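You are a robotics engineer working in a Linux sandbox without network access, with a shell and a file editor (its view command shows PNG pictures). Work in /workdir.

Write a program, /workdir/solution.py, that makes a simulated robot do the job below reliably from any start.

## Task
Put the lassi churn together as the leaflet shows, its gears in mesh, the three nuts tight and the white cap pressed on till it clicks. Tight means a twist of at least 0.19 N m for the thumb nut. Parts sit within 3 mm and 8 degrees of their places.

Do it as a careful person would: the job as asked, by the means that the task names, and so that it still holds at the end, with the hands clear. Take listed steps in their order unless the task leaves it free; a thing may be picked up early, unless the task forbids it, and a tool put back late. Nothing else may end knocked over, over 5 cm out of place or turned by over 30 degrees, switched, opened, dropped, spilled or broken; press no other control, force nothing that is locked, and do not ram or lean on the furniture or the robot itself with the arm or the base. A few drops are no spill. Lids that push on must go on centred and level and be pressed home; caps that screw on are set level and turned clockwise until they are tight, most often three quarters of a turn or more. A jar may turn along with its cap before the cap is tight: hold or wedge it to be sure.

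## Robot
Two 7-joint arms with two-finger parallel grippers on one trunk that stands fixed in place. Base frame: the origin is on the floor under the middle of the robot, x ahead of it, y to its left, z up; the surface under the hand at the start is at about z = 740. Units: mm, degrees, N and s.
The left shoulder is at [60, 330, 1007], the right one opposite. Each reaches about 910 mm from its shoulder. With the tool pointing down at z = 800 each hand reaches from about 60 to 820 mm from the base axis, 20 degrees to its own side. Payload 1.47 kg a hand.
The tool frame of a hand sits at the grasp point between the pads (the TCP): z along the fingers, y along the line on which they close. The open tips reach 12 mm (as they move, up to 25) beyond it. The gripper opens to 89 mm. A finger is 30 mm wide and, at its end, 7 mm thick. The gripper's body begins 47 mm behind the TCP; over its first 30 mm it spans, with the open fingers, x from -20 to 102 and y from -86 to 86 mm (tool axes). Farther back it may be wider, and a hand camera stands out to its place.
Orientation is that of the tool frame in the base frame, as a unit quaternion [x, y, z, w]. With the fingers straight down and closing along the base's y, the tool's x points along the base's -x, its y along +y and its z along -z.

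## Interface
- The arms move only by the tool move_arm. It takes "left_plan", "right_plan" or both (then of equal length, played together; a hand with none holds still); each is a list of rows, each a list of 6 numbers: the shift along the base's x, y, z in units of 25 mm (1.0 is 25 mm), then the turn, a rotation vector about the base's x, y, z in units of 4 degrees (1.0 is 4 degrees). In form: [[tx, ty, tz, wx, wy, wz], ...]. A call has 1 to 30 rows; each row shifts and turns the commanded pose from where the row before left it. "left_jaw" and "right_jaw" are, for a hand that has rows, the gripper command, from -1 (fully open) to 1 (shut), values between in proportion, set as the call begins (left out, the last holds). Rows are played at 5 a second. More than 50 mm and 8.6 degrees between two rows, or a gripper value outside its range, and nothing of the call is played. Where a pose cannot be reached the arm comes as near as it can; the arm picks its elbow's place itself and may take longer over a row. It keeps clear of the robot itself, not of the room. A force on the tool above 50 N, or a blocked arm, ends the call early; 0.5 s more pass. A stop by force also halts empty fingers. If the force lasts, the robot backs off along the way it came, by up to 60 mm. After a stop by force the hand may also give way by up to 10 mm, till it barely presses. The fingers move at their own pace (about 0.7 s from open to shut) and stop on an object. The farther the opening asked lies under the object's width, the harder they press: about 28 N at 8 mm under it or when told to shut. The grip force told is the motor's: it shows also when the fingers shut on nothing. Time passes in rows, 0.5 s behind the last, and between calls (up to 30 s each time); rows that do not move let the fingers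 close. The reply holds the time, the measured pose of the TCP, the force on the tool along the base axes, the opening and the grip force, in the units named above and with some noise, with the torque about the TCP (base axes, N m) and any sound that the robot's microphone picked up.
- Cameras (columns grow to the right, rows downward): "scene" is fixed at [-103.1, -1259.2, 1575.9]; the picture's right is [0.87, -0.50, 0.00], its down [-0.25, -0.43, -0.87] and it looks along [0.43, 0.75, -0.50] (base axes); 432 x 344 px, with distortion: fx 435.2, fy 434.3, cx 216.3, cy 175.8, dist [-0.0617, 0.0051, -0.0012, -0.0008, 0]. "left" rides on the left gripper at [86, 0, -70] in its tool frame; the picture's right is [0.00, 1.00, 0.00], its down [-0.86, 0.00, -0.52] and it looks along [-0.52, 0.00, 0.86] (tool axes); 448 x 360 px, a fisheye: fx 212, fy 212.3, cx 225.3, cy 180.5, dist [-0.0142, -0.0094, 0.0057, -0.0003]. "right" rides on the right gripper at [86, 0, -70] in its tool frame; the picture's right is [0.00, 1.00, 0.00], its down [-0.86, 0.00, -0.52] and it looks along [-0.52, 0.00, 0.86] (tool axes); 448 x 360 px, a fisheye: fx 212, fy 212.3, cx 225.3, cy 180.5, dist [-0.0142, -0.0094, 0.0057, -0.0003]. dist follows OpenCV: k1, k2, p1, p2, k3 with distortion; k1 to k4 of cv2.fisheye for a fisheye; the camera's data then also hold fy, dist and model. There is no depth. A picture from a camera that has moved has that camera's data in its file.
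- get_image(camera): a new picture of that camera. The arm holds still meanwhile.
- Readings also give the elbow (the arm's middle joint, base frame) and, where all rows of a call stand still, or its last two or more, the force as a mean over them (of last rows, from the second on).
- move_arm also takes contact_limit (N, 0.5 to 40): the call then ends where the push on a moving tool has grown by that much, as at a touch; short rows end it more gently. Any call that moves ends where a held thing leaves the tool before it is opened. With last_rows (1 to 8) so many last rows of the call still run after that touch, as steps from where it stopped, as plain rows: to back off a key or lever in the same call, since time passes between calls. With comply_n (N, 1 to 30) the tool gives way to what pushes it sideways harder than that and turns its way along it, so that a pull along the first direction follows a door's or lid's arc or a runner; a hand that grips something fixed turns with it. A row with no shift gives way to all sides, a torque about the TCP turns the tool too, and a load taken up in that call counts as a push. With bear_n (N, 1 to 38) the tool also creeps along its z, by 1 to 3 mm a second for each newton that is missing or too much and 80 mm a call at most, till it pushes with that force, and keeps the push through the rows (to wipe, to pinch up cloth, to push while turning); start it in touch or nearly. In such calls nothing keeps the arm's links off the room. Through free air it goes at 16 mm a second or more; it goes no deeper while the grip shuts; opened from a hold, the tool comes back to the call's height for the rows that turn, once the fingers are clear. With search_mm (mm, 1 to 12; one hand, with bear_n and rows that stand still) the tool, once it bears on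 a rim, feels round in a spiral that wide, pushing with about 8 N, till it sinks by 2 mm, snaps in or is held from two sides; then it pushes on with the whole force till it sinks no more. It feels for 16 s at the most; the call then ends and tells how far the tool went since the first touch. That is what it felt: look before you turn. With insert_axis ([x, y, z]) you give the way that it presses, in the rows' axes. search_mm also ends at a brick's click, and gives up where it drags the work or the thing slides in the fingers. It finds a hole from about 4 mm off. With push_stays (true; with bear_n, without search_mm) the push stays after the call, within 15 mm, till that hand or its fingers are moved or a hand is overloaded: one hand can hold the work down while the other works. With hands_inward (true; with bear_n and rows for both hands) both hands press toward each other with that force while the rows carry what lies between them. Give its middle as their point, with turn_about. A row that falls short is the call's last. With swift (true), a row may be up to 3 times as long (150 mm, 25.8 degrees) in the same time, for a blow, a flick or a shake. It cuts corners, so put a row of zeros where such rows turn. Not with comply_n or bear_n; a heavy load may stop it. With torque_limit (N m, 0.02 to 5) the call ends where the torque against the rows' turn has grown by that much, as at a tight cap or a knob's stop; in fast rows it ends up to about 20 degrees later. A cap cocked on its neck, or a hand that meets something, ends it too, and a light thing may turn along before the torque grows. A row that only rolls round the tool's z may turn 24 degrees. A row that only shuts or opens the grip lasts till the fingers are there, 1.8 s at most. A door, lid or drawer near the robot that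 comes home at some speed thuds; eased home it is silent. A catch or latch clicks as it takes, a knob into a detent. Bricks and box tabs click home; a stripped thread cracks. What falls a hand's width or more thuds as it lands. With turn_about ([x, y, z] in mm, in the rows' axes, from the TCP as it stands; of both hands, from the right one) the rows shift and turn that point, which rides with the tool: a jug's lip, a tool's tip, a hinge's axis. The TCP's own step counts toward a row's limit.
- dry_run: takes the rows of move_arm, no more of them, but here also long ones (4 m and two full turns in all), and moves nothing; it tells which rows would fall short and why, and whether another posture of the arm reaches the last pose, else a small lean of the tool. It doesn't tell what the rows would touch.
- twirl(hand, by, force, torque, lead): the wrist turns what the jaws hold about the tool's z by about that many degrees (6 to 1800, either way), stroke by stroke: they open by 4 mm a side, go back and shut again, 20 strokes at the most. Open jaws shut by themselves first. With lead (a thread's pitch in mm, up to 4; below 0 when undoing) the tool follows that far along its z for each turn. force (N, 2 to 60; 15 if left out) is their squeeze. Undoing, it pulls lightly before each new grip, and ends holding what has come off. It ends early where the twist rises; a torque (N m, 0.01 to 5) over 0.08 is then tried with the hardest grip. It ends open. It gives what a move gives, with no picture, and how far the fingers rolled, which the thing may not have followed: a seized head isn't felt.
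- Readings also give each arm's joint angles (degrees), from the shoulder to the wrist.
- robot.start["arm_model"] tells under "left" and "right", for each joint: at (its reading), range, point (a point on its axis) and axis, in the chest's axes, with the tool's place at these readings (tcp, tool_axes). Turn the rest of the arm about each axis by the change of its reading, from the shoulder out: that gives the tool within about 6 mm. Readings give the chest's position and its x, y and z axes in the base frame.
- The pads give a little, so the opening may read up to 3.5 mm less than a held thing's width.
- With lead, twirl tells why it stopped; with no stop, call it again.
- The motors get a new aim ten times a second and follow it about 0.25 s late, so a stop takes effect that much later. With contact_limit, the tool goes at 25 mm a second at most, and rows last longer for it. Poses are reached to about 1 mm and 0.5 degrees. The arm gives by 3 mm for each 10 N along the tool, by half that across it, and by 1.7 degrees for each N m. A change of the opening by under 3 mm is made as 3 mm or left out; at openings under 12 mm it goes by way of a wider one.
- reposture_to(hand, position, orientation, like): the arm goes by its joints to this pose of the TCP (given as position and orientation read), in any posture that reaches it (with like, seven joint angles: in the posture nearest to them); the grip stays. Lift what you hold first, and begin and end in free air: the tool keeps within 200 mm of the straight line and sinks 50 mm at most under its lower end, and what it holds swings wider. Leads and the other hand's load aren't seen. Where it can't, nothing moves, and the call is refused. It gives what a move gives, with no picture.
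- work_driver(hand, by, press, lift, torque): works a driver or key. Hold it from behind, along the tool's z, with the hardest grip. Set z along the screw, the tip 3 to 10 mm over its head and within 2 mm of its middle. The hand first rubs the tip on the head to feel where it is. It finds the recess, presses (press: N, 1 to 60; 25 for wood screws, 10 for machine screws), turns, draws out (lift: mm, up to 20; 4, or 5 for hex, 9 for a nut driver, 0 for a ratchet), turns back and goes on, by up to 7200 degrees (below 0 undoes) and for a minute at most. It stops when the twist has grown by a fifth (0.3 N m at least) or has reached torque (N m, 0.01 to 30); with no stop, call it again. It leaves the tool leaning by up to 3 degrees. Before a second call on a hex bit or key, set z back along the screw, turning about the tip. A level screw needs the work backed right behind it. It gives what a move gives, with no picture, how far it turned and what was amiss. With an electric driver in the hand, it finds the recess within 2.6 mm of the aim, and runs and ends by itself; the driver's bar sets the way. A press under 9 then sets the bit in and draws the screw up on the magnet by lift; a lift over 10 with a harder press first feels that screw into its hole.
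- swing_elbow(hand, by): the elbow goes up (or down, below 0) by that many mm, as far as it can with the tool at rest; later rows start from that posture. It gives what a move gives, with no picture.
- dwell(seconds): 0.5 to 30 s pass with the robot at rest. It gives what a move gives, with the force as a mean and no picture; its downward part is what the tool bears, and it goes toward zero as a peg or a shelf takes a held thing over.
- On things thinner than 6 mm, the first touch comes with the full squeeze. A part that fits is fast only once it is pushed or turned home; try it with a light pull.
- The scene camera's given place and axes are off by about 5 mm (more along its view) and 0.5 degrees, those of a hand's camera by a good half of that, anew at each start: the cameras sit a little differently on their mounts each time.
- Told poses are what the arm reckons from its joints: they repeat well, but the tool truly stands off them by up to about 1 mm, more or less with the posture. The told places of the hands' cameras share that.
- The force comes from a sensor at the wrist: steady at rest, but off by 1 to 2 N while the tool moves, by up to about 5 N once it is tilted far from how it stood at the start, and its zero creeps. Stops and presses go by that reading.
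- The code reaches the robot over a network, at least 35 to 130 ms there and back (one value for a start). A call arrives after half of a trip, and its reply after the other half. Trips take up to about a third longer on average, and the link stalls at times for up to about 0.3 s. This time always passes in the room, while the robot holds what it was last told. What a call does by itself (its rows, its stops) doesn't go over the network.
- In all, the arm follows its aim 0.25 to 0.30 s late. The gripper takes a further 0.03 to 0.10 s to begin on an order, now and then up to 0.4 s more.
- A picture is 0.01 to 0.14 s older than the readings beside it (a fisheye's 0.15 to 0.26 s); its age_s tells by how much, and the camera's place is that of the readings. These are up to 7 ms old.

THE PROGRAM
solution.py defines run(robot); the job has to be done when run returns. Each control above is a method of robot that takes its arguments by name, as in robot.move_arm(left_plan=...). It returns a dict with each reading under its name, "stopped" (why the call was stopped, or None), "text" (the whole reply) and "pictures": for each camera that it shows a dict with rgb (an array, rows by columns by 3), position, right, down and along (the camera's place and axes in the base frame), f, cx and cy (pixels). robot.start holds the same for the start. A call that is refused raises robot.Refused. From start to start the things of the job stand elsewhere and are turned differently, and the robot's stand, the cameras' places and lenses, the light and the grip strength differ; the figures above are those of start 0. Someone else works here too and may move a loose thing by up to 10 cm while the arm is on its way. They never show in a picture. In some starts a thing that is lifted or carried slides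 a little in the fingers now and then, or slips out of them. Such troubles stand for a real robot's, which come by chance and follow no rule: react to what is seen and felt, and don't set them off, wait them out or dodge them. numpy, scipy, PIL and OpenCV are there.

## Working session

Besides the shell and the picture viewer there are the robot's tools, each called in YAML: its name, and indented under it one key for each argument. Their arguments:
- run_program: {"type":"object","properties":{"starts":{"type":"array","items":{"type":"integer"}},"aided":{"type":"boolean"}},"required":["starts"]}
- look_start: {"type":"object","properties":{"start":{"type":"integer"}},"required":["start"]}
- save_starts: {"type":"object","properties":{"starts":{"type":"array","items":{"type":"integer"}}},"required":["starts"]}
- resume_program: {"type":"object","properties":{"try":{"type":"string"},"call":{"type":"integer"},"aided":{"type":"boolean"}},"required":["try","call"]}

Start 0 reads:
time_s: 0.0
left_position: [462.4, 30.1, 1005.4]
left_orientation: [-0.001, 1.0, 0.0, 0.0]
left_contact_force: [0.0, 0.0, 0.0]
left_moment: [0.0, 0.0, 0.0]
left_gripper_width: 88.7
left_grip_force: 0.1
left_joint angles: [24.7, 5.0, 12.6, 104.8, -1.2, 70.4, -142.4]
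left_elbow: [125.0, 288.0, 1293.8]
right_position: [428.4, -483.1, 1095.8]
right_orientation: [-0.001, 1.0, 0.001, 0.0]
right_contact_force: [0.0, 0.0, 0.0]
right_moment: [0.0, 0.0, 0.0]
right_gripper_width: 88.7
right_grip_force: 0.0
right_joint angles: [-72.5, -21.2, 40.4, 111.1, 13.6, 85.5, 144.7]
right_elbow: [72.0, -254.1, 1294.9]
chest position: [-0.0, 0.0, 1007.0]
chest axes: [[1.0, 0.0004, 0.0], [-0.0004, 1.0, 0.0], [0.0, 0.0, 1.0]]
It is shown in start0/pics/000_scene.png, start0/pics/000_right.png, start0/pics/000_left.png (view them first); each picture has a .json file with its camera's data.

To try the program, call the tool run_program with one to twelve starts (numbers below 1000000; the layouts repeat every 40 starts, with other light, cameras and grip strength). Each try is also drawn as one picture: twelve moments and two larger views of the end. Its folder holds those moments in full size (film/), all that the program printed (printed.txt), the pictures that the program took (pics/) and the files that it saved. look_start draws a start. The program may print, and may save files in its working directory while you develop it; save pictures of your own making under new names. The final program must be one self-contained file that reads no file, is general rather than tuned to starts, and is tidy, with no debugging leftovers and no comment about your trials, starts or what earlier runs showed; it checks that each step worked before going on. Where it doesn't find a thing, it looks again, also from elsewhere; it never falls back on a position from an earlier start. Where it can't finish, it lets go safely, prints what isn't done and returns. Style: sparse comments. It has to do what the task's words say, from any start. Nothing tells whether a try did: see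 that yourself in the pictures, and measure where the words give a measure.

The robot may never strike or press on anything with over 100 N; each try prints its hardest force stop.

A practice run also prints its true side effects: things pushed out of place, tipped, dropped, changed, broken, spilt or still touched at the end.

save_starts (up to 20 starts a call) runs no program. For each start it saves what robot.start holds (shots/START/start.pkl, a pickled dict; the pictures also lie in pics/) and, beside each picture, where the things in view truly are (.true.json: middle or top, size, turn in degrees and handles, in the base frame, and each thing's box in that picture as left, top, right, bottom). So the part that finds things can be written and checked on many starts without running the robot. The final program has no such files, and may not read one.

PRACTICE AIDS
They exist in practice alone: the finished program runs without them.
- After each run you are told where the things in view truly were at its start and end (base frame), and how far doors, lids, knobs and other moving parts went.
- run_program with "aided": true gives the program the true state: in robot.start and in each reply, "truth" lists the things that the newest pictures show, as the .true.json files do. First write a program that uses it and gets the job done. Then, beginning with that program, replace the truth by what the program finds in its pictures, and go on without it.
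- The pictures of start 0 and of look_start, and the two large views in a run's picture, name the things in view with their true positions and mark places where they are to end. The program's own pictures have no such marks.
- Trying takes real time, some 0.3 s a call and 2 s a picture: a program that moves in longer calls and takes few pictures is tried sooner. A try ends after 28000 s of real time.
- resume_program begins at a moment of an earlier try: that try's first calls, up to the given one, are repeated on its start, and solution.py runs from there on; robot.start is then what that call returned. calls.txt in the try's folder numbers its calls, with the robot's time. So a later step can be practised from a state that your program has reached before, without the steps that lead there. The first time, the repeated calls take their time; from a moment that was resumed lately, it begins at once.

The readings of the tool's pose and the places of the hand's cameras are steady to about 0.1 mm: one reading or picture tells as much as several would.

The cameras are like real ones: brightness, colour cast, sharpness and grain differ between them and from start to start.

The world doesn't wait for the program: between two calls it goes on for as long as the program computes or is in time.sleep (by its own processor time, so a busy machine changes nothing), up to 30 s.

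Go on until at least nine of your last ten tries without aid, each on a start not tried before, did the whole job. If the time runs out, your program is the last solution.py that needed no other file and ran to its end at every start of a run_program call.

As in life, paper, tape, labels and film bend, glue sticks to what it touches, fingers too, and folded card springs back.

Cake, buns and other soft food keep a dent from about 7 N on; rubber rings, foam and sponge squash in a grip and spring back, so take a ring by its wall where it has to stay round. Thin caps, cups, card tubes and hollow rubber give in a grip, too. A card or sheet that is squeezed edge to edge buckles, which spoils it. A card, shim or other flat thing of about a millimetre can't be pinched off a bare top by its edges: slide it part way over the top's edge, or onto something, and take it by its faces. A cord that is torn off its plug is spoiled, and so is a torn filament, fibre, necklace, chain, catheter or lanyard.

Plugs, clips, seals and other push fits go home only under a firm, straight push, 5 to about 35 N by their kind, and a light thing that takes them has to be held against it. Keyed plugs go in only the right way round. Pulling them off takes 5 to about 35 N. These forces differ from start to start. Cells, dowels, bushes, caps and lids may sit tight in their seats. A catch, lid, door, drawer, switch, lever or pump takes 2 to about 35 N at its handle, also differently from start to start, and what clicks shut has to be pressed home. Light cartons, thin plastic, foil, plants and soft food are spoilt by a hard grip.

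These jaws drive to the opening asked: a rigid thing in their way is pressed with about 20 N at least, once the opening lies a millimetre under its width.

```bash
cd /workdir; ls -laR . | head -50; cat start0/pics/*.json; nproc; python3 -V
```

```text
.:
total 16
drwxr-xr-x  4 agent agent 4096 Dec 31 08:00 .
drwxr-xr-x 22 root  root  4096 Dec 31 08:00 ..
drwxr-xr-x  2 agent agent 4096 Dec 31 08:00 pics
drwxr-xr-x  3 agent agent 4096 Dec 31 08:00 start0

./pics:
total 8
drwxr-xr-x 2 agent agent 4096 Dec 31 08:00 .
drwxr-xr-x 4 agent agent 4096 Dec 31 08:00 ..

./start0:
total 12
drwxr-xr-x 3 agent agent 4096 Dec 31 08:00 .
drwxr-xr-x 4 agent agent 4096 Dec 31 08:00 ..
drwxr-xr-x 2 agent agent 4096 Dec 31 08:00 pics

./start0/pics:
total 704
drwxr-xr-x 2 agent agent   4096 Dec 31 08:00 .
drwxr-xr-x 3 agent agent   4096 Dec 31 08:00 ..
-rw-r--r-- 1 agent agent    271 Jan  1  1970 000_left.json
-rw-r--r-- 1 agent agent 226634 Jan  1  1970 000_left.png
-rw-r--r-- 1 agent agent    271 Jan  1  1970 000_right.json
-rw-r--r-- 1 agent agent 213236 Jan  1  1970 000_right.png
-rw-r--r-- 1 agent agent    278 Jan  1  1970 000_scene.json
-rw-r--r-- 1 agent agent 253331 Jan  1  1970 000_scene.png
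{"position": [375.9, 29.3, 1075.8], "right": [-0.0009, 1.0, -0.0011], "down": [0.8558, 0.0013, 0.5173], "along": [0.5173, -0.0005, -0.8558], "f": 212.0, "cx": 225.3, "cy": 180.5, "fy": 212.3, "dist": [-0.0142, -0.0094, 0.0057, -0.0003], "model": "fisheye", "age_s": 0.24}{"position": [341.6, -483.7, 1166.3], "right": [-0.0015, 1.0, -0.0005], "down": [0.8558, 0.0016, 0.5173], "along": [0.5173, 0.0004, -0.8558], "f": 212.0, "cx": 225.3, "cy": 180.5, "fy": 212.3, "dist": [-0.0142, -0.0094, 0.0057, -0.0003], "model": "fisheye", "age_s": 0.2}{"position": [-103.1, -1259.2, 1575.9], "right": [0.8652, -0.5014, 0.0], "down": [-0.2509, -0.433, -0.8658], "along": [0.4341, 0.7491, -0.5004], "f": 435.2, "cx": 216.3, "cy": 175.8, "fy": 434.3, "dist": [-0.0617, 0.0051, -0.0012, -0.0008, 0], "model": "radial", "age_s": 0.067}2
Python 3.13.15
```

View /workdir/start0/pics/000_scene.png

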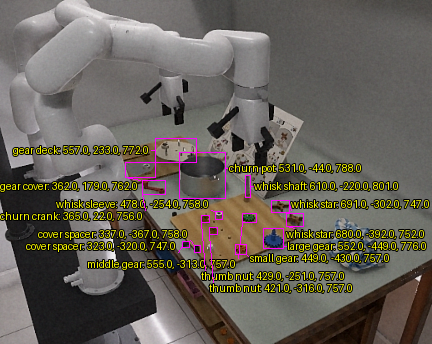

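View /workdir/start0/pics/000_right.png

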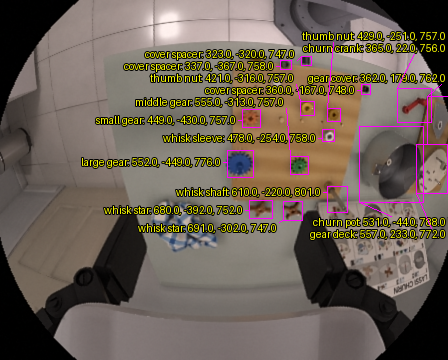

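View /workdir/start0/pics/000_left.png

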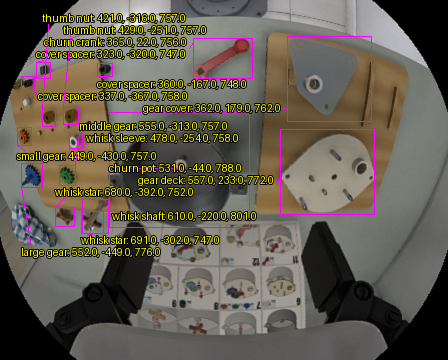

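save_starts:
  starts: [0,1,2,3,4,5,6,7,8,9,10,11,12,13,14,15,16,17,18,19]

```text
shots/0: start.pkl, pics/000_scene.true.json, pics/000_right.true.json, pics/000_left.true.json
shots/1: start.pkl, pics/000_scene.true.json, pics/000_right.true.json, pics/000_left.true.json
shots/2: start.pkl, pics/000_scene.true.json, pics/000_right.true.json, pics/000_left.true.json
shots/3: start.pkl, pics/000_scene.true.json, pics/000_right.true.json, pics/000_left.true.json
shots/4: start.pkl, pics/000_scene.true.json, pics/000_right.true.json, pics/000_left.true.json
shots/5: start.pkl, pics/000_scene.true.json, pics/000_right.true.json, pics/000_left.true.json
shots/6: start.pkl, pics/000_scene.true.json, pics/000_right.true.json, pics/000_left.true.json
shots/7: start.pkl, pics/000_scene.true.json, pics/000_right.true.json, pics/000_left.true.json
shots/8: start.pkl, pics/000_scene.true.json, pics/000_right.true.json, pics/000_left.true.json
shots/9: start.pkl, pics/000_scene.true.json, pics/000_right.true.json, pics/000_left.true.json
shots/10: start.pkl, pics/000_scene.true.json, pics/000_right.true.json, pics/000_left.true.json
shots/11: start.pkl, pics/000_scene.true.json, pics/000_right.true.json, pics/000_left.true.json
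shots/12: start.pkl, pics/000_scene.true.json, pics/000_right.true.json, pics/000_left.true.json
shots/13: start.pkl, pics/000_scene.true.json, pics/000_right.true.json, pics/000_left.true.json
shots/14: start.pkl, pics/000_scene.true.json, pics/000_right.true.json, pics/000_left.true.json
shots/15: start.pkl, pics/000_scene.true.json, pics/000_right.true.json, pics/000_left.true.json
shots/16: start.pkl, pics/000_scene.true.json, pics/000_right.true.json, pics/000_left.true.json
shots/17: start.pkl, pics/000_scene.true.json, pics/000_right.true.json, pics/000_left.true.json
shots/18: start.pkl, pics/000_scene.true.json, pics/000_right.true.json, pics/000_left.true.json
shots/19: start.pkl, pics/000_scene.true.json, pics/000_right.true.json, pics/000_left.true.json
```

look_start:
  start: 0

```text
time_s: 0.0
left_position: [462.4, 30.1, 1005.4]
left_orientation: [-0.001, 1.0, 0.0, 0.0]
left_contact_force: [0.0, 0.0, 0.0]
left_moment: [0.0, 0.0, 0.0]
left_gripper_width: 88.7
left_grip_force: 0.1
left_joint angles: [24.7, 5.0, 12.6, 104.8, -1.2, 70.4, -142.4]
left_elbow: [125.0, 288.0, 1293.8]
right_position: [428.4, -483.1, 1095.8]
right_orientation: [-0.001, 1.0, 0.001, 0.0]
right_contact_force: [0.0, 0.0, 0.0]
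right_moment: [0.0, 0.0, 0.0]
right_gripper_width: 88.7
right_grip_force: 0.0
right_joint angles: [-72.5, -21.2, 40.4, 111.1, 13.6, 85.5, 144.7]
right_elbow: [72.0, -254.1, 1294.9]
chest position: [-0.0, 0.0, 1007.0]
chest axes: [[1.0, 0.0004, 0.0], [-0.0004, 1.0, 0.0], [0.0, 0.0, 1.0]]
pictures: runs/002_start0/pics/000_scene.png, runs/002_start0/pics/000_right.png, runs/002_start0/pics/000_left.png
```

```bash
cd /workdir; ls -R shots/0 runs; python3 -c "
import json
for c in ['scene','right','left']:
    d=json.load(open(f'shots/0/pics/000_{c}.true.json'))
    print(c, type(d))
    if isinstance(d,dict):
        for k,v in d.items():
            if isinstance(v,list):
                for x in v: print('  ',k,x)
            else: print(k,v)
    else:
        for x in d: print(x)
import pickle
s=pickle.load(open('shots/0/start.pkl','rb'))
for k,v in s.items():
    if k!='pictures': print(k,v)
    else:
        for c,p in v.items(): print(c,{a:(b if a!='rgb' else b.shape) for a,b in p.items()})
"
```

```text
runs:
002_start0

runs/002_start0:
pics

runs/002_start0/pics:
000_left.json
000_left.png
000_right.json
000_right.png
000_scene.json
000_scene.png

shots/0:
pics
start.pkl

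shots/0/pics:
000_left.json
000_left.png
000_left.true.json
000_right.json
000_right.png
000_right.true.json
000_scene.json
000_scene.png
000_scene.true.json
scene <class 'dict'>
time_s 0.0
   things {'name': 'churn pot', 'centre': [531.0, -44.0, 788.0], 'size': [210.0, 164.0, 97.0], 'yaw': -93.0, 'tilt': 0, 'foot_top_z': [740.0, 837.0], 'box': [179, 152, 225, 198]}
   things {'name': 'whisk shaft', 'centre': [610.0, -220.0, 801.0], 'size': [18.0, 18.0, 98.0], 'yaw': -90.0, 'tilt': 0, 'foot_top_z': [751.0, 850.0], 'box': [245, 175, 250, 197]}
   things {'name': 'whisk star', 'centre': [691.0, -302.0, 747.0], 'size': [58.0, 58.0, 14.0], 'yaw': 156.0, 'tilt': 0, 'foot_top_z': [740.0, 754.0], 'box': [271, 200, 289, 212]}
   things {'name': 'whisk star', 'centre': [680.0, -392.0, 752.0], 'size': [58.0, 58.0, 14.0], 'yaw': -10.0, 'tilt': 11, 'foot_top_z': [739.0, 766.0], 'box': [286, 213, 303, 226]}
   things {'name': 'whisk sleeve', 'centre': [478.0, -254.0, 758.0], 'size': [22.0, 22.0, 16.0], 'yaw': 85.0, 'tilt': 0, 'foot_top_z': [750.0, 766.0], 'box': [215, 211, 222, 219]}
   things {'name': 'gear deck', 'centre': [557.0, 233.0, 772.0], 'size': [212.0, 170.0, 44.0], 'yaw': -90.0, 'tilt': 0, 'foot_top_z': [750.0, 794.0], 'box': [155, 138, 196, 162]}
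   things {'name': 'small gear', 'centre': [449.0, -430.0, 757.0], 'size': [35.0, 34.0, 14.0], 'yaw': 134.0, 'tilt': 0, 'foot_top_z': [750.0, 764.0], 'box': [235, 244, 246, 254]}
   things {'name': 'middle gear', 'centre': [555.0, -313.0, 757.0], 'size': [41.0, 41.0, 14.0], 'yaw': 177.0, 'tilt': 0, 'foot_top_z': [750.0, 764.0], 'box': [242, 213, 256, 222]}
   things {'name': 'large gear', 'centre': [552.0, -449.0, 776.0], 'size': [59.0, 58.0, 51.0], 'yaw': -83.0, 'tilt': 0, 'foot_top_z': [750.0, 801.0], 'box': [263, 228, 283, 248]}
   things {'name': 'cover spacer', 'centre': [360.0, -167.0, 748.0], 'size': [16.0, 16.0, 16.0], 'yaw': 21.0, 'tilt': 0, 'foot_top_z': [740.0, 756.0]}
   things {'name': 'cover spacer', 'centre': [323.0, -320.0, 747.0], 'size': [16.0, 16.0, 16.0], 'yaw': 90.0, 'tilt': 90, 'foot_top_z': [737.0, 758.0], 'box': [182, 241, 189, 247]}
   things {'name': 'cover spacer', 'centre': [337.0, -367.0, 758.0], 'size': [16.0, 16.0, 16.0], 'yaw': -113.0, 'tilt': 0, 'foot_top_z': [750.0, 766.0], 'box': [194, 245, 200, 252]}
   things {'name': 'gear cover', 'centre': [362.0, 179.0, 762.0], 'size': [123.0, 128.0, 16.0], 'yaw': -36.0, 'tilt': 4, 'foot_top_z': [749.0, 776.0], 'box': [125, 162, 155, 177]}
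   things {'name': 'churn crank', 'centre': [365.0, 22.0, 756.0], 'size': [89.0, 21.0, 38.0], 'yaw': 123.0, 'tilt': 6, 'foot_top_z': [733.0, 780.0], 'box': [142, 180, 165, 194]}
   things {'name': 'thumb nut', 'centre': [429.0, -251.0, 757.0], 'size': [25.0, 25.0, 14.0], 'yaw': -97.0, 'tilt': 0, 'foot_top_z': [750.0, 764.0], 'box': [201, 215, 209, 222]}
   things {'name': 'thumb nut', 'centre': [421.0, -316.0, 757.0], 'size': [25.0, 25.0, 14.0], 'yaw': -26.0, 'tilt': 0, 'foot_top_z': [750.0, 764.0], 'box': [209, 227, 217, 234]}
right <class 'dict'>
time_s 0.0
   things {'name': 'churn pot', 'centre': [531.0, -44.0, 788.0], 'size': [210.0, 164.0, 97.0], 'yaw': -93.0, 'tilt': 0, 'foot_top_z': [740.0, 837.0], 'box': [359, 126, 423, 202]}
   things {'name': 'whisk shaft', 'centre': [610.0, -220.0, 801.0], 'size': [18.0, 18.0, 98.0], 'yaw': -90.0, 'tilt': 0, 'foot_top_z': [751.0, 850.0], 'box': [327, 186, 347, 212]}
   things {'name': 'whisk star', 'centre': [691.0, -302.0, 747.0], 'size': [58.0, 58.0, 14.0], 'yaw': 156.0, 'tilt': 0, 'foot_top_z': [740.0, 754.0], 'box': [283, 201, 302, 220]}
   things {'name': 'whisk star', 'centre': [680.0, -392.0, 752.0], 'size': [58.0, 58.0, 14.0], 'yaw': -10.0, 'tilt': 11, 'foot_top_z': [739.0, 766.0], 'box': [249, 200, 272, 218]}
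   things {'name': 'whisk sleeve', 'centre': [478.0, -254.0, 758.0], 'size': [22.0, 22.0, 16.0], 'yaw': 85.0, 'tilt': 0, 'foot_top_z': [750.0, 766.0], 'box': [322, 129, 334, 141]}
   things {'name': 'gear deck', 'centre': [557.0, 233.0, 772.0], 'size': [212.0, 170.0, 44.0], 'yaw': -90.0, 'tilt': 0, 'foot_top_z': [750.0, 794.0], 'box': [416, 144, 447, 193]}
   things {'name': 'small gear', 'centre': [449.0, -430.0, 757.0], 'size': [35.0, 34.0, 14.0], 'yaw': 134.0, 'tilt': 0, 'foot_top_z': [750.0, 764.0], 'box': [242, 109, 260, 127]}
   things {'name': 'middle gear', 'centre': [555.0, -313.0, 757.0], 'size': [41.0, 41.0, 14.0], 'yaw': 177.0, 'tilt': 0, 'foot_top_z': [750.0, 764.0], 'box': [290, 156, 308, 174]}
   things {'name': 'large gear', 'centre': [552.0, -449.0, 776.0], 'size': [59.0, 58.0, 51.0], 'yaw': -83.0, 'tilt': 0, 'foot_top_z': [750.0, 801.0], 'box': [227, 150, 253, 177]}
   things {'name': 'cover spacer', 'centre': [360.0, -167.0, 748.0], 'size': [16.0, 16.0, 16.0], 'yaw': 21.0, 'tilt': 0, 'foot_top_z': [740.0, 756.0], 'box': [361, 84, 370, 94]}
   things {'name': 'cover spacer', 'centre': [323.0, -320.0, 747.0], 'size': [16.0, 16.0, 16.0], 'yaw': 90.0, 'tilt': 90, 'foot_top_z': [737.0, 758.0], 'box': [301, 56, 311, 65]}
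   things {'name': 'cover spacer', 'centre': [337.0, -367.0, 758.0], 'size': [16.0, 16.0, 16.0], 'yaw': -113.0, 'tilt': 0, 'foot_top_z': [750.0, 766.0], 'box': [280, 60, 291, 69]}
   things {'name': 'gear cover', 'centre': [362.0, 179.0, 762.0], 'size': [123.0, 128.0, 16.0], 'yaw': -36.0, 'tilt': 4, 'foot_top_z': [749.0, 776.0], 'box': [427, 96, 456, 144]}
   things {'name': 'churn crank', 'centre': [365.0, 22.0, 756.0], 'size': [89.0, 21.0, 38.0], 'yaw': 123.0, 'tilt': 6, 'foot_top_z': [733.0, 780.0], 'box': [397, 88, 431, 122]}
   things {'name': 'thumb nut', 'centre': [429.0, -251.0, 757.0], 'size': [25.0, 25.0, 14.0], 'yaw': -97.0, 'tilt': 0, 'foot_top_z': [750.0, 764.0], 'box': [327, 108, 340, 121]}
   things {'name': 'thumb nut', 'centre': [421.0, -316.0, 757.0], 'size': [25.0, 25.0, 14.0], 'yaw': -26.0, 'tilt': 0, 'foot_top_z': [750.0, 764.0], 'box': [300, 101, 314, 115]}
left <class 'dict'>
time_s 0.0
   things {'name': 'churn pot', 'centre': [531.0, -44.0, 788.0], 'size': [210.0, 164.0, 97.0], 'yaw': -93.0, 'tilt': 0, 'foot_top_z': [740.0, 837.0], 'box': [109, 112, 249, 227]}
   things {'name': 'whisk shaft', 'centre': [610.0, -220.0, 801.0], 'size': [18.0, 18.0, 98.0], 'yaw': -90.0, 'tilt': 0, 'foot_top_z': [751.0, 850.0], 'box': [82, 199, 108, 233]}
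   things {'name': 'whisk star', 'centre': [691.0, -302.0, 747.0], 'size': [58.0, 58.0, 14.0], 'yaw': 156.0, 'tilt': 0, 'foot_top_z': [740.0, 754.0], 'box': [81, 211, 103, 233]}
   things {'name': 'whisk star', 'centre': [680.0, -392.0, 752.0], 'size': [58.0, 58.0, 14.0], 'yaw': -10.0, 'tilt': 11, 'foot_top_z': [739.0, 766.0], 'box': [55, 207, 74, 226]}
   things {'name': 'whisk sleeve', 'centre': [478.0, -254.0, 758.0], 'size': [22.0, 22.0, 16.0], 'yaw': 85.0, 'tilt': 0, 'foot_top_z': [750.0, 766.0], 'box': [69, 133, 82, 148]}
   things {'name': 'gear deck', 'centre': [557.0, 233.0, 772.0], 'size': [212.0, 170.0, 44.0], 'yaw': -90.0, 'tilt': 0, 'foot_top_z': [750.0, 794.0], 'box': [280, 129, 374, 214]}
   things {'name': 'small gear', 'centre': [449.0, -430.0, 757.0], 'size': [35.0, 34.0, 14.0], 'yaw': 134.0, 'tilt': 0, 'foot_top_z': [750.0, 764.0], 'box': [17, 127, 31, 145]}
   things {'name': 'middle gear', 'centre': [555.0, -313.0, 757.0], 'size': [41.0, 41.0, 14.0], 'yaw': 177.0, 'tilt': 0, 'foot_top_z': [750.0, 764.0], 'box': [59, 165, 75, 185]}
   things {'name': 'large gear', 'centre': [552.0, -449.0, 776.0], 'size': [59.0, 58.0, 51.0], 'yaw': -83.0, 'tilt': 0, 'foot_top_z': [750.0, 801.0], 'box': [21, 163, 42, 187]}
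   things {'name': 'cover spacer', 'centre': [360.0, -167.0, 748.0], 'size': [16.0, 16.0, 16.0], 'yaw': 21.0, 'tilt': 0, 'foot_top_z': [740.0, 756.0], 'box': [97, 63, 112, 76]}
   things {'name': 'cover spacer', 'centre': [323.0, -320.0, 747.0], 'size': [16.0, 16.0, 16.0], 'yaw': 90.0, 'tilt': 90, 'foot_top_z': [737.0, 758.0], 'box': [36, 62, 50, 78]}
   things {'name': 'cover spacer', 'centre': [337.0, -367.0, 758.0], 'size': [16.0, 16.0, 16.0], 'yaw': -113.0, 'tilt': 0, 'foot_top_z': [750.0, 766.0], 'box': [21, 76, 34, 91]}
   things {'name': 'gear cover', 'centre': [362.0, 179.0, 762.0], 'size': [123.0, 128.0, 16.0], 'yaw': -36.0, 'tilt': 4, 'foot_top_z': [749.0, 776.0], 'box': [287, 36, 371, 121]}
   things {'name': 'churn crank', 'centre': [365.0, 22.0, 756.0], 'size': [89.0, 21.0, 38.0], 'yaw': 123.0, 'tilt': 6, 'foot_top_z': [733.0, 780.0], 'box': [193, 38, 252, 78]}
   things {'name': 'thumb nut', 'centre': [429.0, -251.0, 757.0], 'size': [25.0, 25.0, 14.0], 'yaw': -97.0, 'tilt': 0, 'foot_top_z': [750.0, 764.0], 'box': [63, 107, 78, 124]}
   things {'name': 'thumb nut', 'centre': [421.0, -316.0, 757.0], 'size': [25.0, 25.0, 14.0], 'yaw': -26.0, 'tilt': 0, 'foot_top_z': [750.0, 764.0], 'box': [42, 109, 55, 126]}
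stopped None
text time_s: 0.0
left_position: [462.4, 30.1, 1005.4]
left_orientation: [-0.001, 1.0, 0.0, 0.0]
left_contact_force: [0.0, 0.0, 0.0]
left_moment: [0.0, 0.0, 0.0]
left_gripper_width: 88.7
left_grip_force: 0.1
left_joint angles: [24.7, 5.0, 12.6, 104.8, -1.2, 70.4, -142.4]
left_elbow: [125.0, 288.0, 1293.8]
right_position: [428.4, -483.1, 1095.8]
right_orientation: [-0.001, 1.0, 0.001, 0.0]
right_contact_force: [0.0, 0.0, 0.0]
right_moment: [0.0, 0.0, 0.0]
right_gripper_width: 88.7
right_grip_force: 0.0
right_joint angles: [-72.5, -21.2, 40.4, 111.1, 13.6, 85.5, 144.7]
right_elbow: [72.0, -254.1, 1294.9]
chest position: [-0.0, 0.0, 1007.0]
chest axes: [[1.0, 0.0004, 0.0], [-0.0004, 1.0, 0.0], [0.0, 0.0, 1.0]]
time_s 0.0
left_position [462.4, 30.1, 1005.4]
left_orientation [-0.001, 1.0, 0.0, 0.0]
left_contact_force [0.0, 0.0, 0.0]
left_moment [0.0, 0.0, 0.0]
left_gripper_width 88.7
left_grip_force 0.1
left_joint angles [24.7, 5.0, 12.6, 104.8, -1.2, 70.4, -142.4]
left_elbow [125.0, 288.0, 1293.8]
right_position [428.4, -483.1, 1095.8]
right_orientation [-0.001, 1.0, 0.001, 0.0]
right_contact_force [0.0, 0.0, 0.0]
right_moment [0.0, 0.0, 0.0]
right_gripper_width 88.7
right_grip_force 0.0
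right_joint angles [-72.5, -21.2, 40.4, 111.1, 13.6, 85.5, 144.7]
right_elbow [72.0, -254.1, 1294.9]
chest position [-0.0, 0.0, 1007.0]
chest axes [[1.0, 0.0004, 0.0], [-0.0004, 1.0, 0.0], [0.0, 0.0, 1.0]]
scene {'position': array([ -103.1, -1259.2,  1575.9]), 'right': array([ 0.8652, -0.5014,  0.    ]), 'down': array([-0.2509, -0.433 , -0.8658]), 'along': array([ 0.4341,  0.7491, -0.5004]), 'f': 435.2, 'cx': 216.3, 'cy': 175.8, 'fy': 434.3, 'dist': array([-0.0617,  0.0051, -0.0012, -0.0008,  0.    ]), 'model': 'radial', 'age_s': 0.067, 'rgb': (344, 432, 3)}
right {'position': array([ 341.6, -483.7, 1166.3]), 'right': array([-1.5e-03,  1.0e+00, -5.0e-04]), 'down': array([0.8558, 0.0016, 0.5173]), 'along': array([ 5.173e-01,  4.000e-04, -8.558e-01]), 'f': 212.0, 'cx': 225.3, 'cy': 180.5, 'fy': 212.3, 'dist': array([-0.0142, -0.0094,  0.0057, -0.0003]), 'model': 'fisheye', 'age_s': 0.2, 'rgb': (360, 448, 3)}
left {'position': array([ 375.9,   29.3, 1075.8]), 'right': array([-9.0e-04,  1.0e+00, -1.1e-03]), 'down': array([0.8558, 0.0013, 0.5173]), 'along': array([ 5.173e-01, -5.000e-04, -8.558e-01]), 'f': 212.0, 'cx': 225.3, 'cy': 180.5, 'fy': 212.3, 'dist': array([-0.0142, -0.0094,  0.0057, -0.0003]), 'model': 'fisheye', 'age_s': 0.24, 'rgb': (360, 448, 3)}
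arm_model {'left': {'at': [24.66, 4.99, 12.58, 104.79, -1.18, 70.38, -142.35], 'range': [[-175.0, 175.0], [-116.0, 118.0], [-175.0, 175.0], [-3.0, 181.0], [-175.0, 175.0], [-95.0, 178.0], [-175.0, 175.0]], 'point': [[60.0, 330.0, 0.0], [60.0, 330.0, 0.0], [83.2, 319.4, 291.9], [124.8, 287.7, 287.4], [402.0, 76.3, 245.2], [402.0, 76.3, 245.2], [462.2, 30.0, 148.2]], 'axis': [[0.0, 0.0, -1.0], [0.4173, 0.9088, 0.0], [-0.079, 0.0363, -0.9962], [0.6044, 0.7965, -0.0189], [-0.7463, 0.5743, 0.3363], [0.61, 0.7924, 0.0004], [0.0002, -0.0007, 1.0]], 'slides': [False, False, False, False, False, False, False], 'tcp': [462.2, 30.1, -1.6], 'tool_axes': [[-1.0, -0.001, 0.0002], [-0.001, 1.0, 0.0007], [-0.0002, 0.0007, -1.0]]}, 'right': {'at': [-72.48, -21.15, 40.38, 111.13, 13.6, 85.49, 144.74], 'range': [[-175.0, 175.0], [-116.0, 118.0], [-175.0, 175.0], [-3.0, 181.0], [-175.0, 175.0], [-95.0, 178.0], [-175.0, 175.0]], 'point': [[60.0, -330.0, 0.0], [60.0, -330.0, 0.0], [28.2, -229.2, 273.3], [71.8, -254.5, 287.7], [366.3, -439.7, 335.5], [366.3, -439.7, 335.5], [428.4, -483.4, 238.4]], 'axis': [[0.0, 0.0, 1.0], [0.9536, 0.301, 0.0], [-0.1086, 0.3441, 0.9326], [0.5445, 0.8055, -0.2338], [0.8149, -0.5741, -0.0798], [0.5759, 0.8175, 0.0006], [-0.0006, 0.0011, -1.0]], 'slides': [False, False, False, False, False, False, False], 'tcp': [428.3, -483.2, 88.6], 'tool_axes': [[-1.0, -0.0016, 0.0006], [-0.0016, 1.0, 0.0011], [-0.0006, 0.0011, -1.0]]}}
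```

save_starts:
  starts: [20,21,22,23,24,25,26,27,28,29,30,31,32,33,34,35,36,37,38,39]

```text
shots/20: start.pkl, pics/000_scene.true.json, pics/000_right.true.json, pics/000_left.true.json
shots/21: start.pkl, pics/000_scene.true.json, pics/000_right.true.json, pics/000_left.true.json
shots/22: start.pkl, pics/000_scene.true.json, pics/000_right.true.json, pics/000_left.true.json
shots/23: start.pkl, pics/000_scene.true.json, pics/000_right.true.json, pics/000_left.true.json
shots/24: start.pkl, pics/000_scene.true.json, pics/000_right.true.json, pics/000_left.true.json
shots/25: start.pkl, pics/000_scene.true.json, pics/000_right.true.json, pics/000_left.true.json
shots/26: start.pkl, pics/000_scene.true.json, pics/000_right.true.json, pics/000_left.true.json
shots/27: start.pkl, pics/000_scene.true.json, pics/000_right.true.json, pics/000_left.true.json
shots/28: start.pkl, pics/000_scene.true.json, pics/000_right.true.json, pics/000_left.true.json
shots/29: start.pkl, pics/000_scene.true.json, pics/000_right.true.json, pics/000_left.true.json
shots/30: start.pkl, pics/000_scene.true.json, pics/000_right.true.json, pics/000_left.true.json
shots/31: start.pkl, pics/000_scene.true.json, pics/000_right.true.json, pics/000_left.true.json
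shots/32: start.pkl, pics/000_scene.true.json, pics/000_right.true.json, pics/000_left.true.json
shots/33: start.pkl, pics/000_scene.true.json, pics/000_right.true.json, pics/000_left.true.json
shots/34: start.pkl, pics/000_scene.true.json, pics/000_right.true.json, pics/000_left.true.json
shots/35: start.pkl, pics/000_scene.true.json, pics/000_right.true.json, pics/000_left.true.json
shots/36: start.pkl, pics/000_scene.true.json, pics/000_right.true.json, pics/000_left.true.json
shots/37: start.pkl, pics/000_scene.true.json, pics/000_right.true.json, pics/000_left.true.json
shots/38: start.pkl, pics/000_scene.true.json, pics/000_right.true.json, pics/000_left.true.json
shots/39: start.pkl, pics/000_scene.true.json, pics/000_right.true.json, pics/000_left.true.json
```

```bash
cd /workdir; mkdir -p v; cat > up.py <<'E'
import sys,cv2,numpy as np
# usage: up.py out scale cols files...
out=sys.argv[1]; s=float(sys.argv[2]); cols=int(sys.argv[3])
ims=[cv2.resize(cv2.imread(f),None,fx=s,fy=s,interpolation=cv2.INTER_CUBIC) for f in sys.argv[4:]]
h=max(i.shape[0] for i in ims); w=max(i.shape[1] for i in ims)
rows=(len(ims)+cols-1)//cols
M=np.zeros((rows*h,cols*w,3),np.uint8)
for k,i in enumerate(ims):
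    cv2.putText(i,'/'.join(sys.argv[4+k].split('/')[-3:]),(3,14),0,0.45,(0,255,255),1)
    M[k//cols*h:k//cols*h+i.shape[0],k%cols*w:k%cols*w+i.shape[1]]=i
cv2.imwrite(out,M)
E
python3 up.py v/a.png 2 2 shots/0/pics/000_{scene,right,left}.png shots/1/pics/000_scene.png; python3 up.py v/b.png 1 4 shots/{0..15}/pics/000_scene.png; pip list 2>/dev/null; which gcc g++ cc; free -g
```

```text
               total        used        free      shared  buff/cache   available
Mem:               3           0           3           0           0           3
Swap:              0           0           0which: no gcc in (/usr/local/sbin:/usr/local/bin:/usr/sbin:/usr/bin:/sbin:/bin)
which: no g++ in (/usr/local/sbin:/usr/local/bin:/usr/sbin:/usr/bin:/sbin:/bin)
which: no cc in (/usr/local/sbin:/usr/local/bin:/usr/sbin:/usr/bin:/sbin:/bin)
```

View /workdir/v/a.png

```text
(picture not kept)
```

View /workdir/v/b.png

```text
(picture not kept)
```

```bash
cd /workdir; cat > stats.py <<'E'
import json,collections,pickle
import numpy as np
T=collections.defaultdict(list)
for s in range(40):
    seen={}
    for c in ['scene','right','left']:
        d=json.load(open(f'shots/{s}/pics/000_{c}.true.json'))
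        for t in d['things']:
            seen[(t['name'],tuple(t.get('centre',t.get('top',[]))))]=t
    for t in seen.values(): T[t['name']].append((s,t))
for n,l in T.items():
    c=np.array([t['centre'] for s,t in l])
    print(n,len(l),'size',set(tuple(t['size']) for s,t in l),'min',c.min(0),'max',c.max(0), set(k for s,t in l for k in t))
    print('   tilt',[(s,t['tilt']) for s,t in l if t['tilt']>1])
    print('   z',collections.Counter(int(t['centre'][2]) for s,t in l))
    if n in('churn pot','gear deck','whisk shaft'): print('   yaw',[t['yaw'] for s,t in l])
E
python3 stats.py; python3 -c "
import numpy,scipy,cv2,PIL;print(numpy.__version__,scipy.__version__,cv2.__version__)
import pkgutil;print([m.name for m in pkgutil.iter_modules() if 'site' in str(m.module_finder)])"
```

```text
churn pot 40 size {(210.0, 164.0, 97.0)} min [496. -54. 788.] max [730. 166. 788.] {'size', 'centre', 'yaw', 'tilt', 'foot_top_z', 'name', 'box'}
   tilt []
   z Counter({788: 40})
   yaw [-93.0, 17.0, -95.0, -92.0, -89.0, -86.0, -88.0, -94.0, -92.0, -9.0, -90.0, -85.0, 176.0, -89.0, -85.0, -92.0, 169.0, 12.0, -90.0, -19.0, -89.0, -96.0, -89.0, -91.0, -91.0, -93.0, -88.0, -88.0, -90.0, -95.0, -91.0, -85.0, -90.0, 24.0, -12.0, -90.0, -90.0, -166.0, 1.0, 22.0]
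whisk shaft 40 size {(18.0, 18.0, 98.0)} min [ 610. -220.  801.] max [810. -20. 801.] {'size', 'centre', 'yaw', 'tilt', 'foot_top_z', 'name', 'box'}
   tilt []
   z Counter({801: 40})
   yaw [-90.0, -90.0, -90.0, -90.0, -90.0, -90.0, -90.0, -90.0, -90.0, -90.0, -90.0, -90.0, -90.0, -90.0, -90.0, -90.0, -90.0, -90.0, -90.0, -90.0, -89.0, -90.0, -90.0, -90.0, -90.0, -90.0, -90.0, -90.0, -90.0, -91.0, -90.0, -90.0, -90.0, -90.0, -90.0, -90.0, -90.0, -90.0, -90.0, -90.0]
whisk star 80 size {(58.0, 58.0, 14.0)} min [ 609. -441.  747.] max [ 907. -105.  757.] {'size', 'centre', 'yaw', 'tilt', 'foot_top_z', 'name', 'box'}
   tilt [(0, 11), (1, 14), (1, 20), (3, 22), (4, 11), (5, 11), (13, 11), (14, 13), (14, 13), (18, 13), (18, 15), (20, 11), (22, 10), (24, 12), (30, 11), (33, 13), (34, 15), (35, 17), (36, 11), (36, 19), (39, 10)]
   z Counter({757: 31, 747: 28, 752: 11, 753: 5, 756: 3, 754: 1, 755: 1})
whisk sleeve 40 size {(22.0, 22.0, 16.0)} min [ 358. -424.  750.] max [699.   8. 758.] {'size', 'centre', 'yaw', 'tilt', 'foot_top_z', 'name', 'box'}
   tilt [(7, 90), (10, 90), (33, 90)]
   z Counter({758: 37, 750: 3})
gear deck 40 size {(212.0, 170.0, 44.0)} min [549. 233. 771.] max [782. 500. 772.] {'size', 'centre', 'yaw', 'tilt', 'foot_top_z', 'name', 'box'}
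   tilt [(7, 5), (38, 6)]
   z Counter({772: 39, 771: 1})
   yaw [-90.0, -88.0, -94.0, -88.0, 179.0, -90.0, -88.0, -51.0, -90.0, -89.0, -26.0, -91.0, -90.0, -101.0, -90.0, -90.0, -88.0, -92.0, 92.0, -92.0, -87.0, -89.0, -91.0, -90.0, -92.0, -92.0, -90.0, -92.0, -90.0, -90.0, -89.0, -90.0, -91.0, -91.0, -90.0, -87.0, -90.0, -92.0, -110.0, -89.0]
small gear 40 size {(35.0, 34.0, 14.0)} min [ 321. -430.  752.] max [703.  10. 757.] {'size', 'centre', 'yaw', 'tilt', 'foot_top_z', 'name', 'box'}
   tilt [(8, 32), (11, 31), (13, 22), (21, 24), (23, 20), (27, 32), (30, 24), (31, 20), (37, 35)]
   z Counter({757: 31, 755: 3, 753: 3, 752: 2, 756: 1})
middle gear 40 size {(41.0, 41.0, 14.0)} min [ 329. -359.  752.] max [700.  -1. 758.] {'size', 'centre', 'yaw', 'tilt', 'foot_top_z', 'name', 'box'}
   tilt [(5, 20), (14, 26), (26, 21), (28, 22), (30, 23), (33, 23), (34, 16)]
   z Counter({757: 32, 754: 4, 755: 2, 758: 1, 752: 1})
large gear 40 size {(59.0, 58.0, 51.0)} min [ 370. -455.  772.] max [717.  -9. 776.] {'size', 'centre', 'yaw', 'tilt', 'foot_top_z', 'name', 'box'}
   tilt [(19, 15)]
   z Counter({776: 39, 772: 1})
cover spacer 120 size {(16.0, 16.0, 16.0)} min [ 323. -418.  747.] max [760.  16. 758.] {'size', 'centre', 'yaw', 'tilt', 'foot_top_z', 'name', 'box'}
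   tilt [(0, 90), (2, 90), (3, 90), (7, 90), (10, 90), (35, 90)]
   z Counter({758: 101, 748: 13, 747: 6})
gear cover 40 size {(123.0, 128.0, 16.0)} min [340. 179. 756.] max [561. 549. 768.] {'size', 'centre', 'yaw', 'tilt', 'foot_top_z', 'name', 'box'}
   tilt [(0, 4), (1, 4), (3, 8), (4, 11), (5, 12), (7, 4), (12, 13), (13, 10), (14, 10), (16, 13), (19, 12), (20, 12), (21, 10), (22, 10), (23, 17), (24, 10), (31, 10), (32, 5), (33, 10), (35, 12), (36, 13), (38, 6)]
   z Counter({766: 17, 762: 4, 763: 3, 758: 3, 764: 3, 767: 3, 765: 2, 760: 1, 761: 1, 757: 1, 768: 1, 756: 1})
churn crank 40 size {(89.0, 21.0, 38.0)} min [339. -71. 751.] max [575. 356. 769.] {'size', 'centre', 'yaw', 'tilt', 'foot_top_z', 'name', 'box'}
   tilt [(0, 6), (2, 6), (3, 2), (4, 6), (5, 20), (6, 15), (7, 6), (8, 6), (9, 8), (10, 6), (12, 6), (13, 86), (14, 15), (15, 6), (17, 6), (18, 13), (19, 6), (20, 6), (21, 6), (22, 7), (23, 15), (24, 86), (25, 6), (26, 6), (27, 4), (28, 6), (29, 6), (30, 6), (31, 6), (32, 6), (34, 6), (35, 6), (36, 6), (37, 113), (38, 95)]
   z Counter({756: 17, 766: 7, 769: 4, 762: 4, 751: 3, 761: 2, 767: 2, 768: 1})
thumb nut 80 size {(25.0, 25.0, 14.0)} min [ 327. -455.  747.] max [661.  14. 758.] {'size', 'centre', 'yaw', 'tilt', 'foot_top_z', 'name', 'box'}
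   tilt [(2, 52), (4, 24), (5, 180), (12, 51), (13, 56), (15, 55), (16, 23), (17, 4), (18, 56), (25, 53), (32, 24), (34, 11), (35, 53), (35, 38), (39, 22)]
   z Counter({757: 64, 751: 7, 749: 4, 747: 3, 758: 1, 750: 1})
2.3.5 1.16.1 4.12.0
['OpenGL', 'PIL', 'absl', 'etils', 'fsspec', 'glfw', 'importlib_resources', 'mujoco', 'numpy', 'scipy', 'typing_extensions', 'zipp']
```

```bash
cd /workdir; cat > geo.py <<'E'
import numpy as np, cv2, json
class Cam:
    def __init__(s,d):
        s.p=np.array(d['position'],float); s.R=np.array([d['right'],d['down'],d['along']],float)
        s.K=np.array([[d['f'],0,d['cx']],[0,d.get('fy',d['f']),d['cy']],[0,0,1.]]); s.D=np.array(d['dist'],float); s.fish=d['model']=='fisheye'
    def proj(s,P):
        Q=(np.atleast_2d(P)-s.p)@s.R.T
        if s.fish:
            r=np.hypot(Q[:,0],Q[:,1])+1e-12; t=np.arctan2(r,Q[:,2]); k=s.D
            td=t*(1+k[0]*t**2+k[1]*t**4+k[2]*t**6+k[3]*t**8)
            return np.c_[s.K[0,0]*td*Q[:,0]/r+s.K[0,2],s.K[1,1]*td*Q[:,1]/r+s.K[1,2]]
        return cv2.projectPoints(Q,np.zeros(3),np.zeros(3),s.K,s.D)[0][:,0]
    def ray(s,uv):
        uv=np.atleast_2d(np.array(uv,float))
        if s.fish:
            x=(uv[:,0]-s.K[0,2])/s.K[0,0]; y=(uv[:,1]-s.K[1,2])/s.K[1,1]; td=np.hypot(x,y)+1e-12; t=td.copy(); k=s.D
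            for i in range(8): t=td/(1+k[0]*t**2+k[1]*t**4+k[2]*t**6+k[3]*t**8)
            v=np.c_[np.sin(t)*x/td,np.sin(t)*y/td,np.cos(t)]
        else:
            n=cv2.undistortPoints(uv[:,None],s.K,s.D)[:,0]; v=np.c_[n,np.ones(len(n))]; v/=np.linalg.norm(v,axis=1)[:,None]
        return v@s.R
    def plane(s,uv,z):
        r=s.ray(uv); return s.p+r*((z-s.p[2])/r[:,2])[:,None]
def load(png):
    c=Cam(json.load(open(png[:-4]+'.json'))); c.im=cv2.imread(png); return c
def tri(obs):
    A=np.zeros((3,3));b=np.zeros(3)
    for c,uv in obs:
        r=c.ray(uv)[0];M=np.eye(3)-np.outer(r,r);A+=M;b+=M@c.p
    return np.linalg.solve(A,b)
E
python3 -c "
from geo import *
l=load('shots/0/pics/000_left.png');r=load('shots/0/pics/000_right.png');s=load('shots/0/pics/000_scene.png')
print(l.plane([[111,220],[300,220]],742))
print(tri([(s,[264,199]),(r,[(1530-896)/2,402/2])]))
print(tri([(s,[303,122]),(r,[(1680-896)/2,592/2])]))
print('board',r.plane(np.array([[1362-896,122],[1622-896,155],[1583-896,395],[1360-896,398]])/2,750))
print('board2',l.plane(np.array([[535,785-720],[818,855-720],[745,1140-720],[510,1146-720]])/2,750))
print('table',l.plane(np.array([[450,755-720]])/2,740))
"; python3 up.py v/b.png 1 4 shots/{0..15}/pics/000_right.png;python3 up.py v/c.png 1 4 shots/{0..15}/pics/000_left.png
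```

```text
[[ 688.24566803 -243.96053475  742.        ]
 [ 679.3473024   194.40353825  742.        ]]
[ 674.68464932 -235.43030546  739.03017562]
[861.61282639 -81.95511435 977.83638306]
board [[ 332.22997786 -469.50481967  750.        ]
 [ 329.82413213 -182.7375946   750.        ]
 [ 646.974403   -159.7412632   750.        ]
 [ 645.65878576 -467.1433963   750.        ]]
board2 [[320.3409093   90.57129567 750.        ]
 [315.9539625  386.00358817 750.        ]
 [656.56882418 389.67431113 750.        ]
 [649.03189483  88.92466365 750.        ]]
table [[296.41136774  28.41706432 740.        ]]
```

View /workdir/v/c.png

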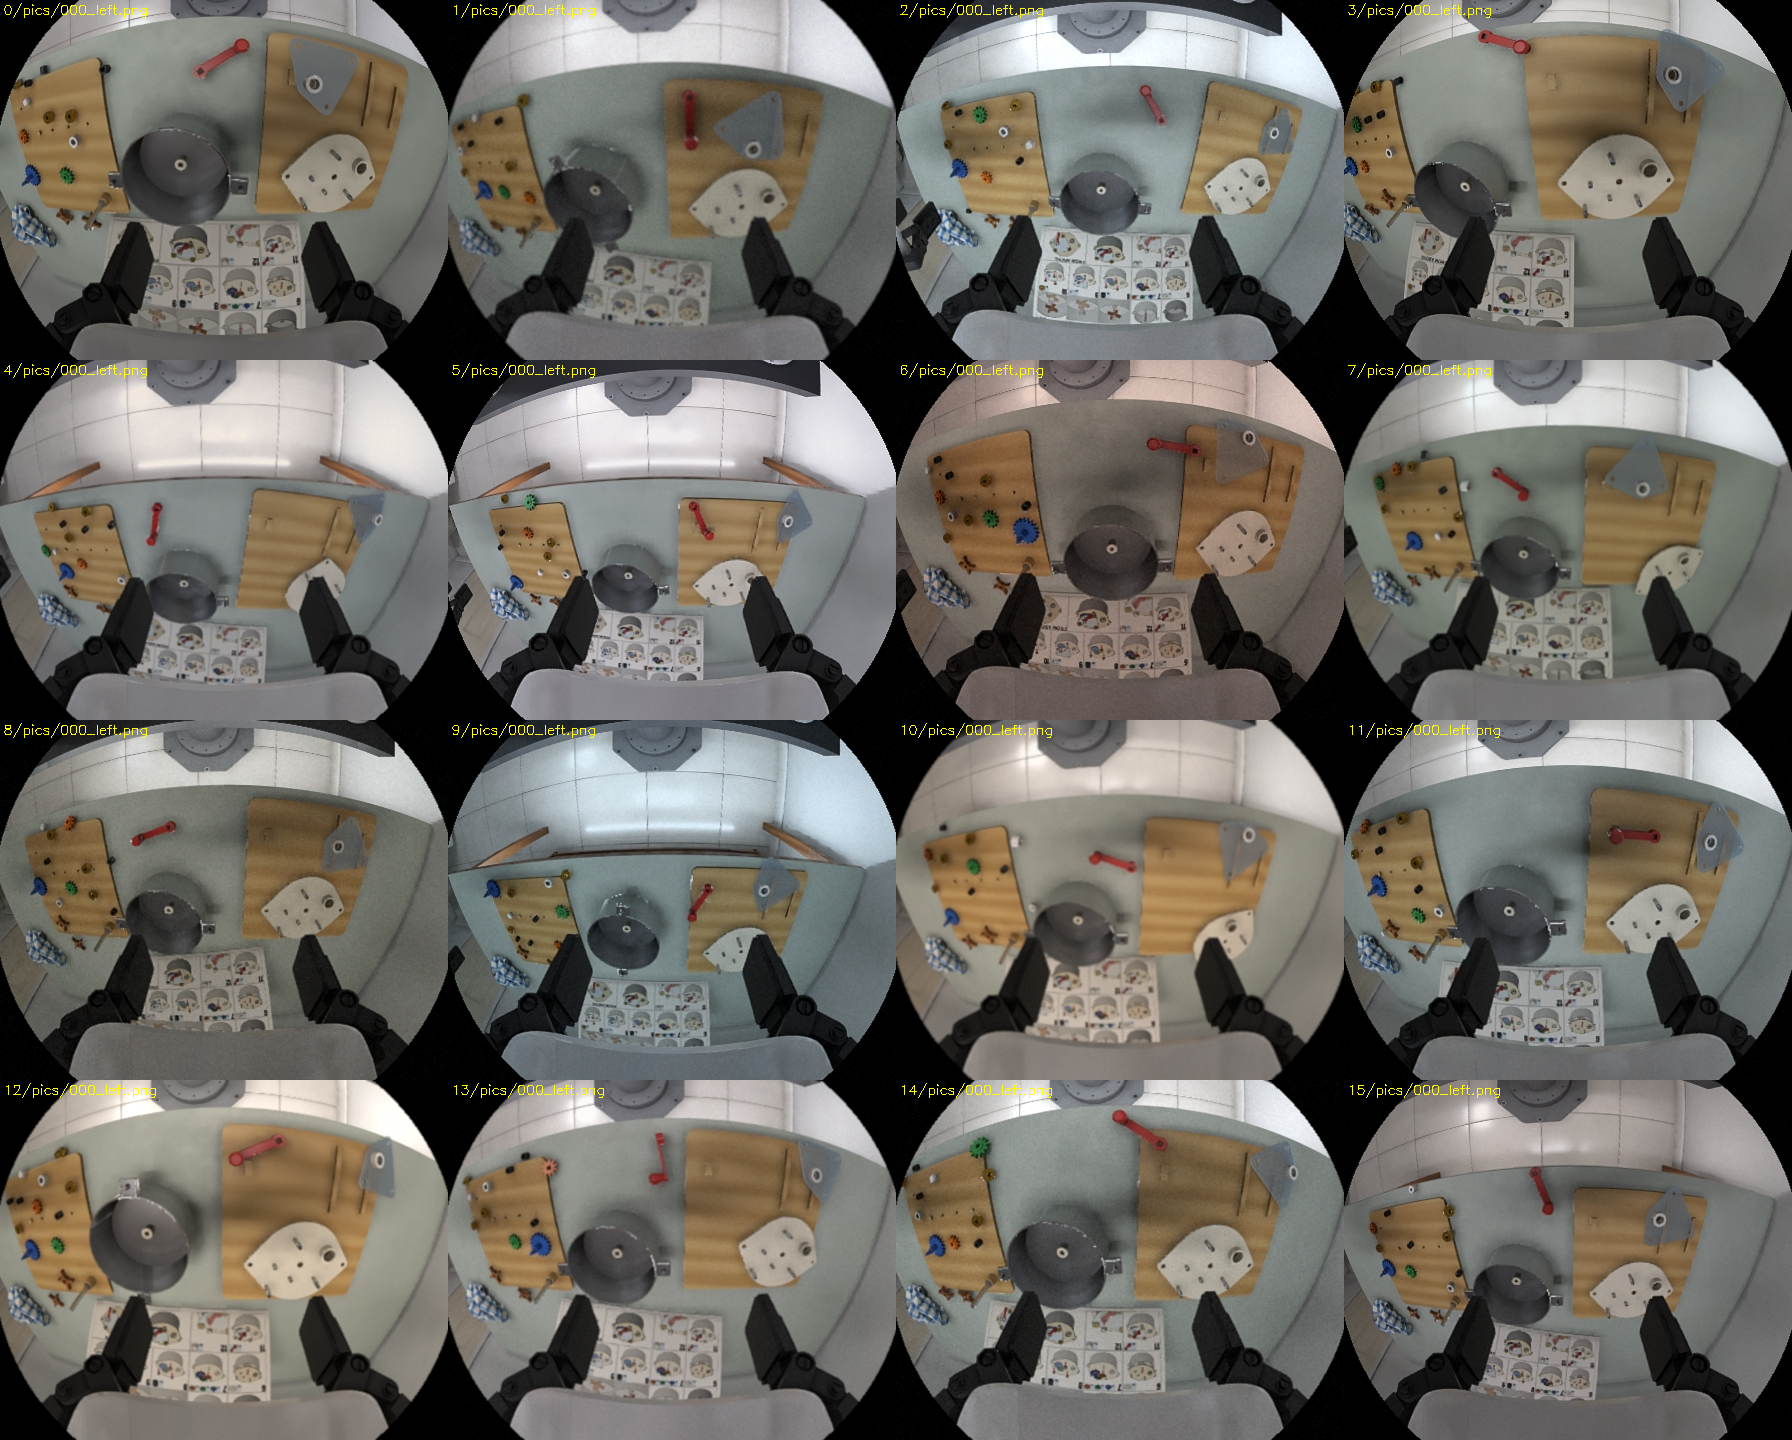

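```bash
cd /workdir; mkdir -p src; cat > src/base0.py <<'E'
import numpy as np, cv2, pickle
from scipy.spatial.transform import Rotation as Rot
def down(yaw=0.,pitch=0.):
    return Rot.from_euler('z',yaw,degrees=True)*Rot.from_euler('y',180-pitch,degrees=True)
class Arm:
    def __init__(s,robot,side):
        s.r=robot; s.side=side; s.take(robot.start)
    def take(s,o):
        s.o=o; k=s.side
        s.p=np.array(o[k+'_position'],float); s.R=Rot.from_quat(o[k+'_orientation']); s.f=np.array(o[k+'_contact_force']); s.w=o[k+'_gripper_width']; s.q=o[k+'_joint angles']
    def go(s,p,R=None,jaw=None,step=40,astep=8,hold=1,**kw):
        R=s.R if R is None else R
        d=np.array(p,float)-s.p; w=(R*s.R.inv()).as_rotvec(degrees=True)
        n=max(1,int(np.ceil(max(np.linalg.norm(d)/step,np.linalg.norm(w)/astep))))
        rows=[list(d/n/25)+list(w/n/4)]*n+[[0]*6]*hold
        for i in range(0,len(rows),30):
            a={s.side+'_plan':rows[i:i+30]}
            if jaw is not None: a[s.side+'_jaw']=jaw
            o=s.r.move_arm(**a,**kw); s.take(o)
            if o['stopped']: print('STOP',o['stopped']); break
        return o
    def camto(s,c,R):
        return s.go(np.array(c)-R.apply([86,0,-70]),R)
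    def pic(s):
        return s.r.get_image(camera=s.side)
E
cat src/base0.py - > solution.py <<'E'
def run(robot):
    L=Arm(robot,'left'); R=Arm(robot,'right')
    print(robot.start.get('truth'))
    print([a for a in dir(robot) if not a.startswith('_')])
    up=np.array([np.sin(.44),0,np.cos(.44)]); 
    for h,ang in ((225,62),(140,58),(55,52)):
        for y in (130,30,-70,-160):
            t=np.array([682,y,740])+up*h; a=np.radians(ang)
            o=L.camto(t-150*np.array([np.sin(a),0,-np.cos(a)]),down(0,ang-14))
            L.pic(); print(L.p,L.q)
    print(o['text']); print(o.keys(), o['pictures'].keys())
    L.go([450,100,1000],down())
    print(robot.dry_run(left_plan=[[30,0,0,0,0,0]]))
E
```

```text
(no output)
```

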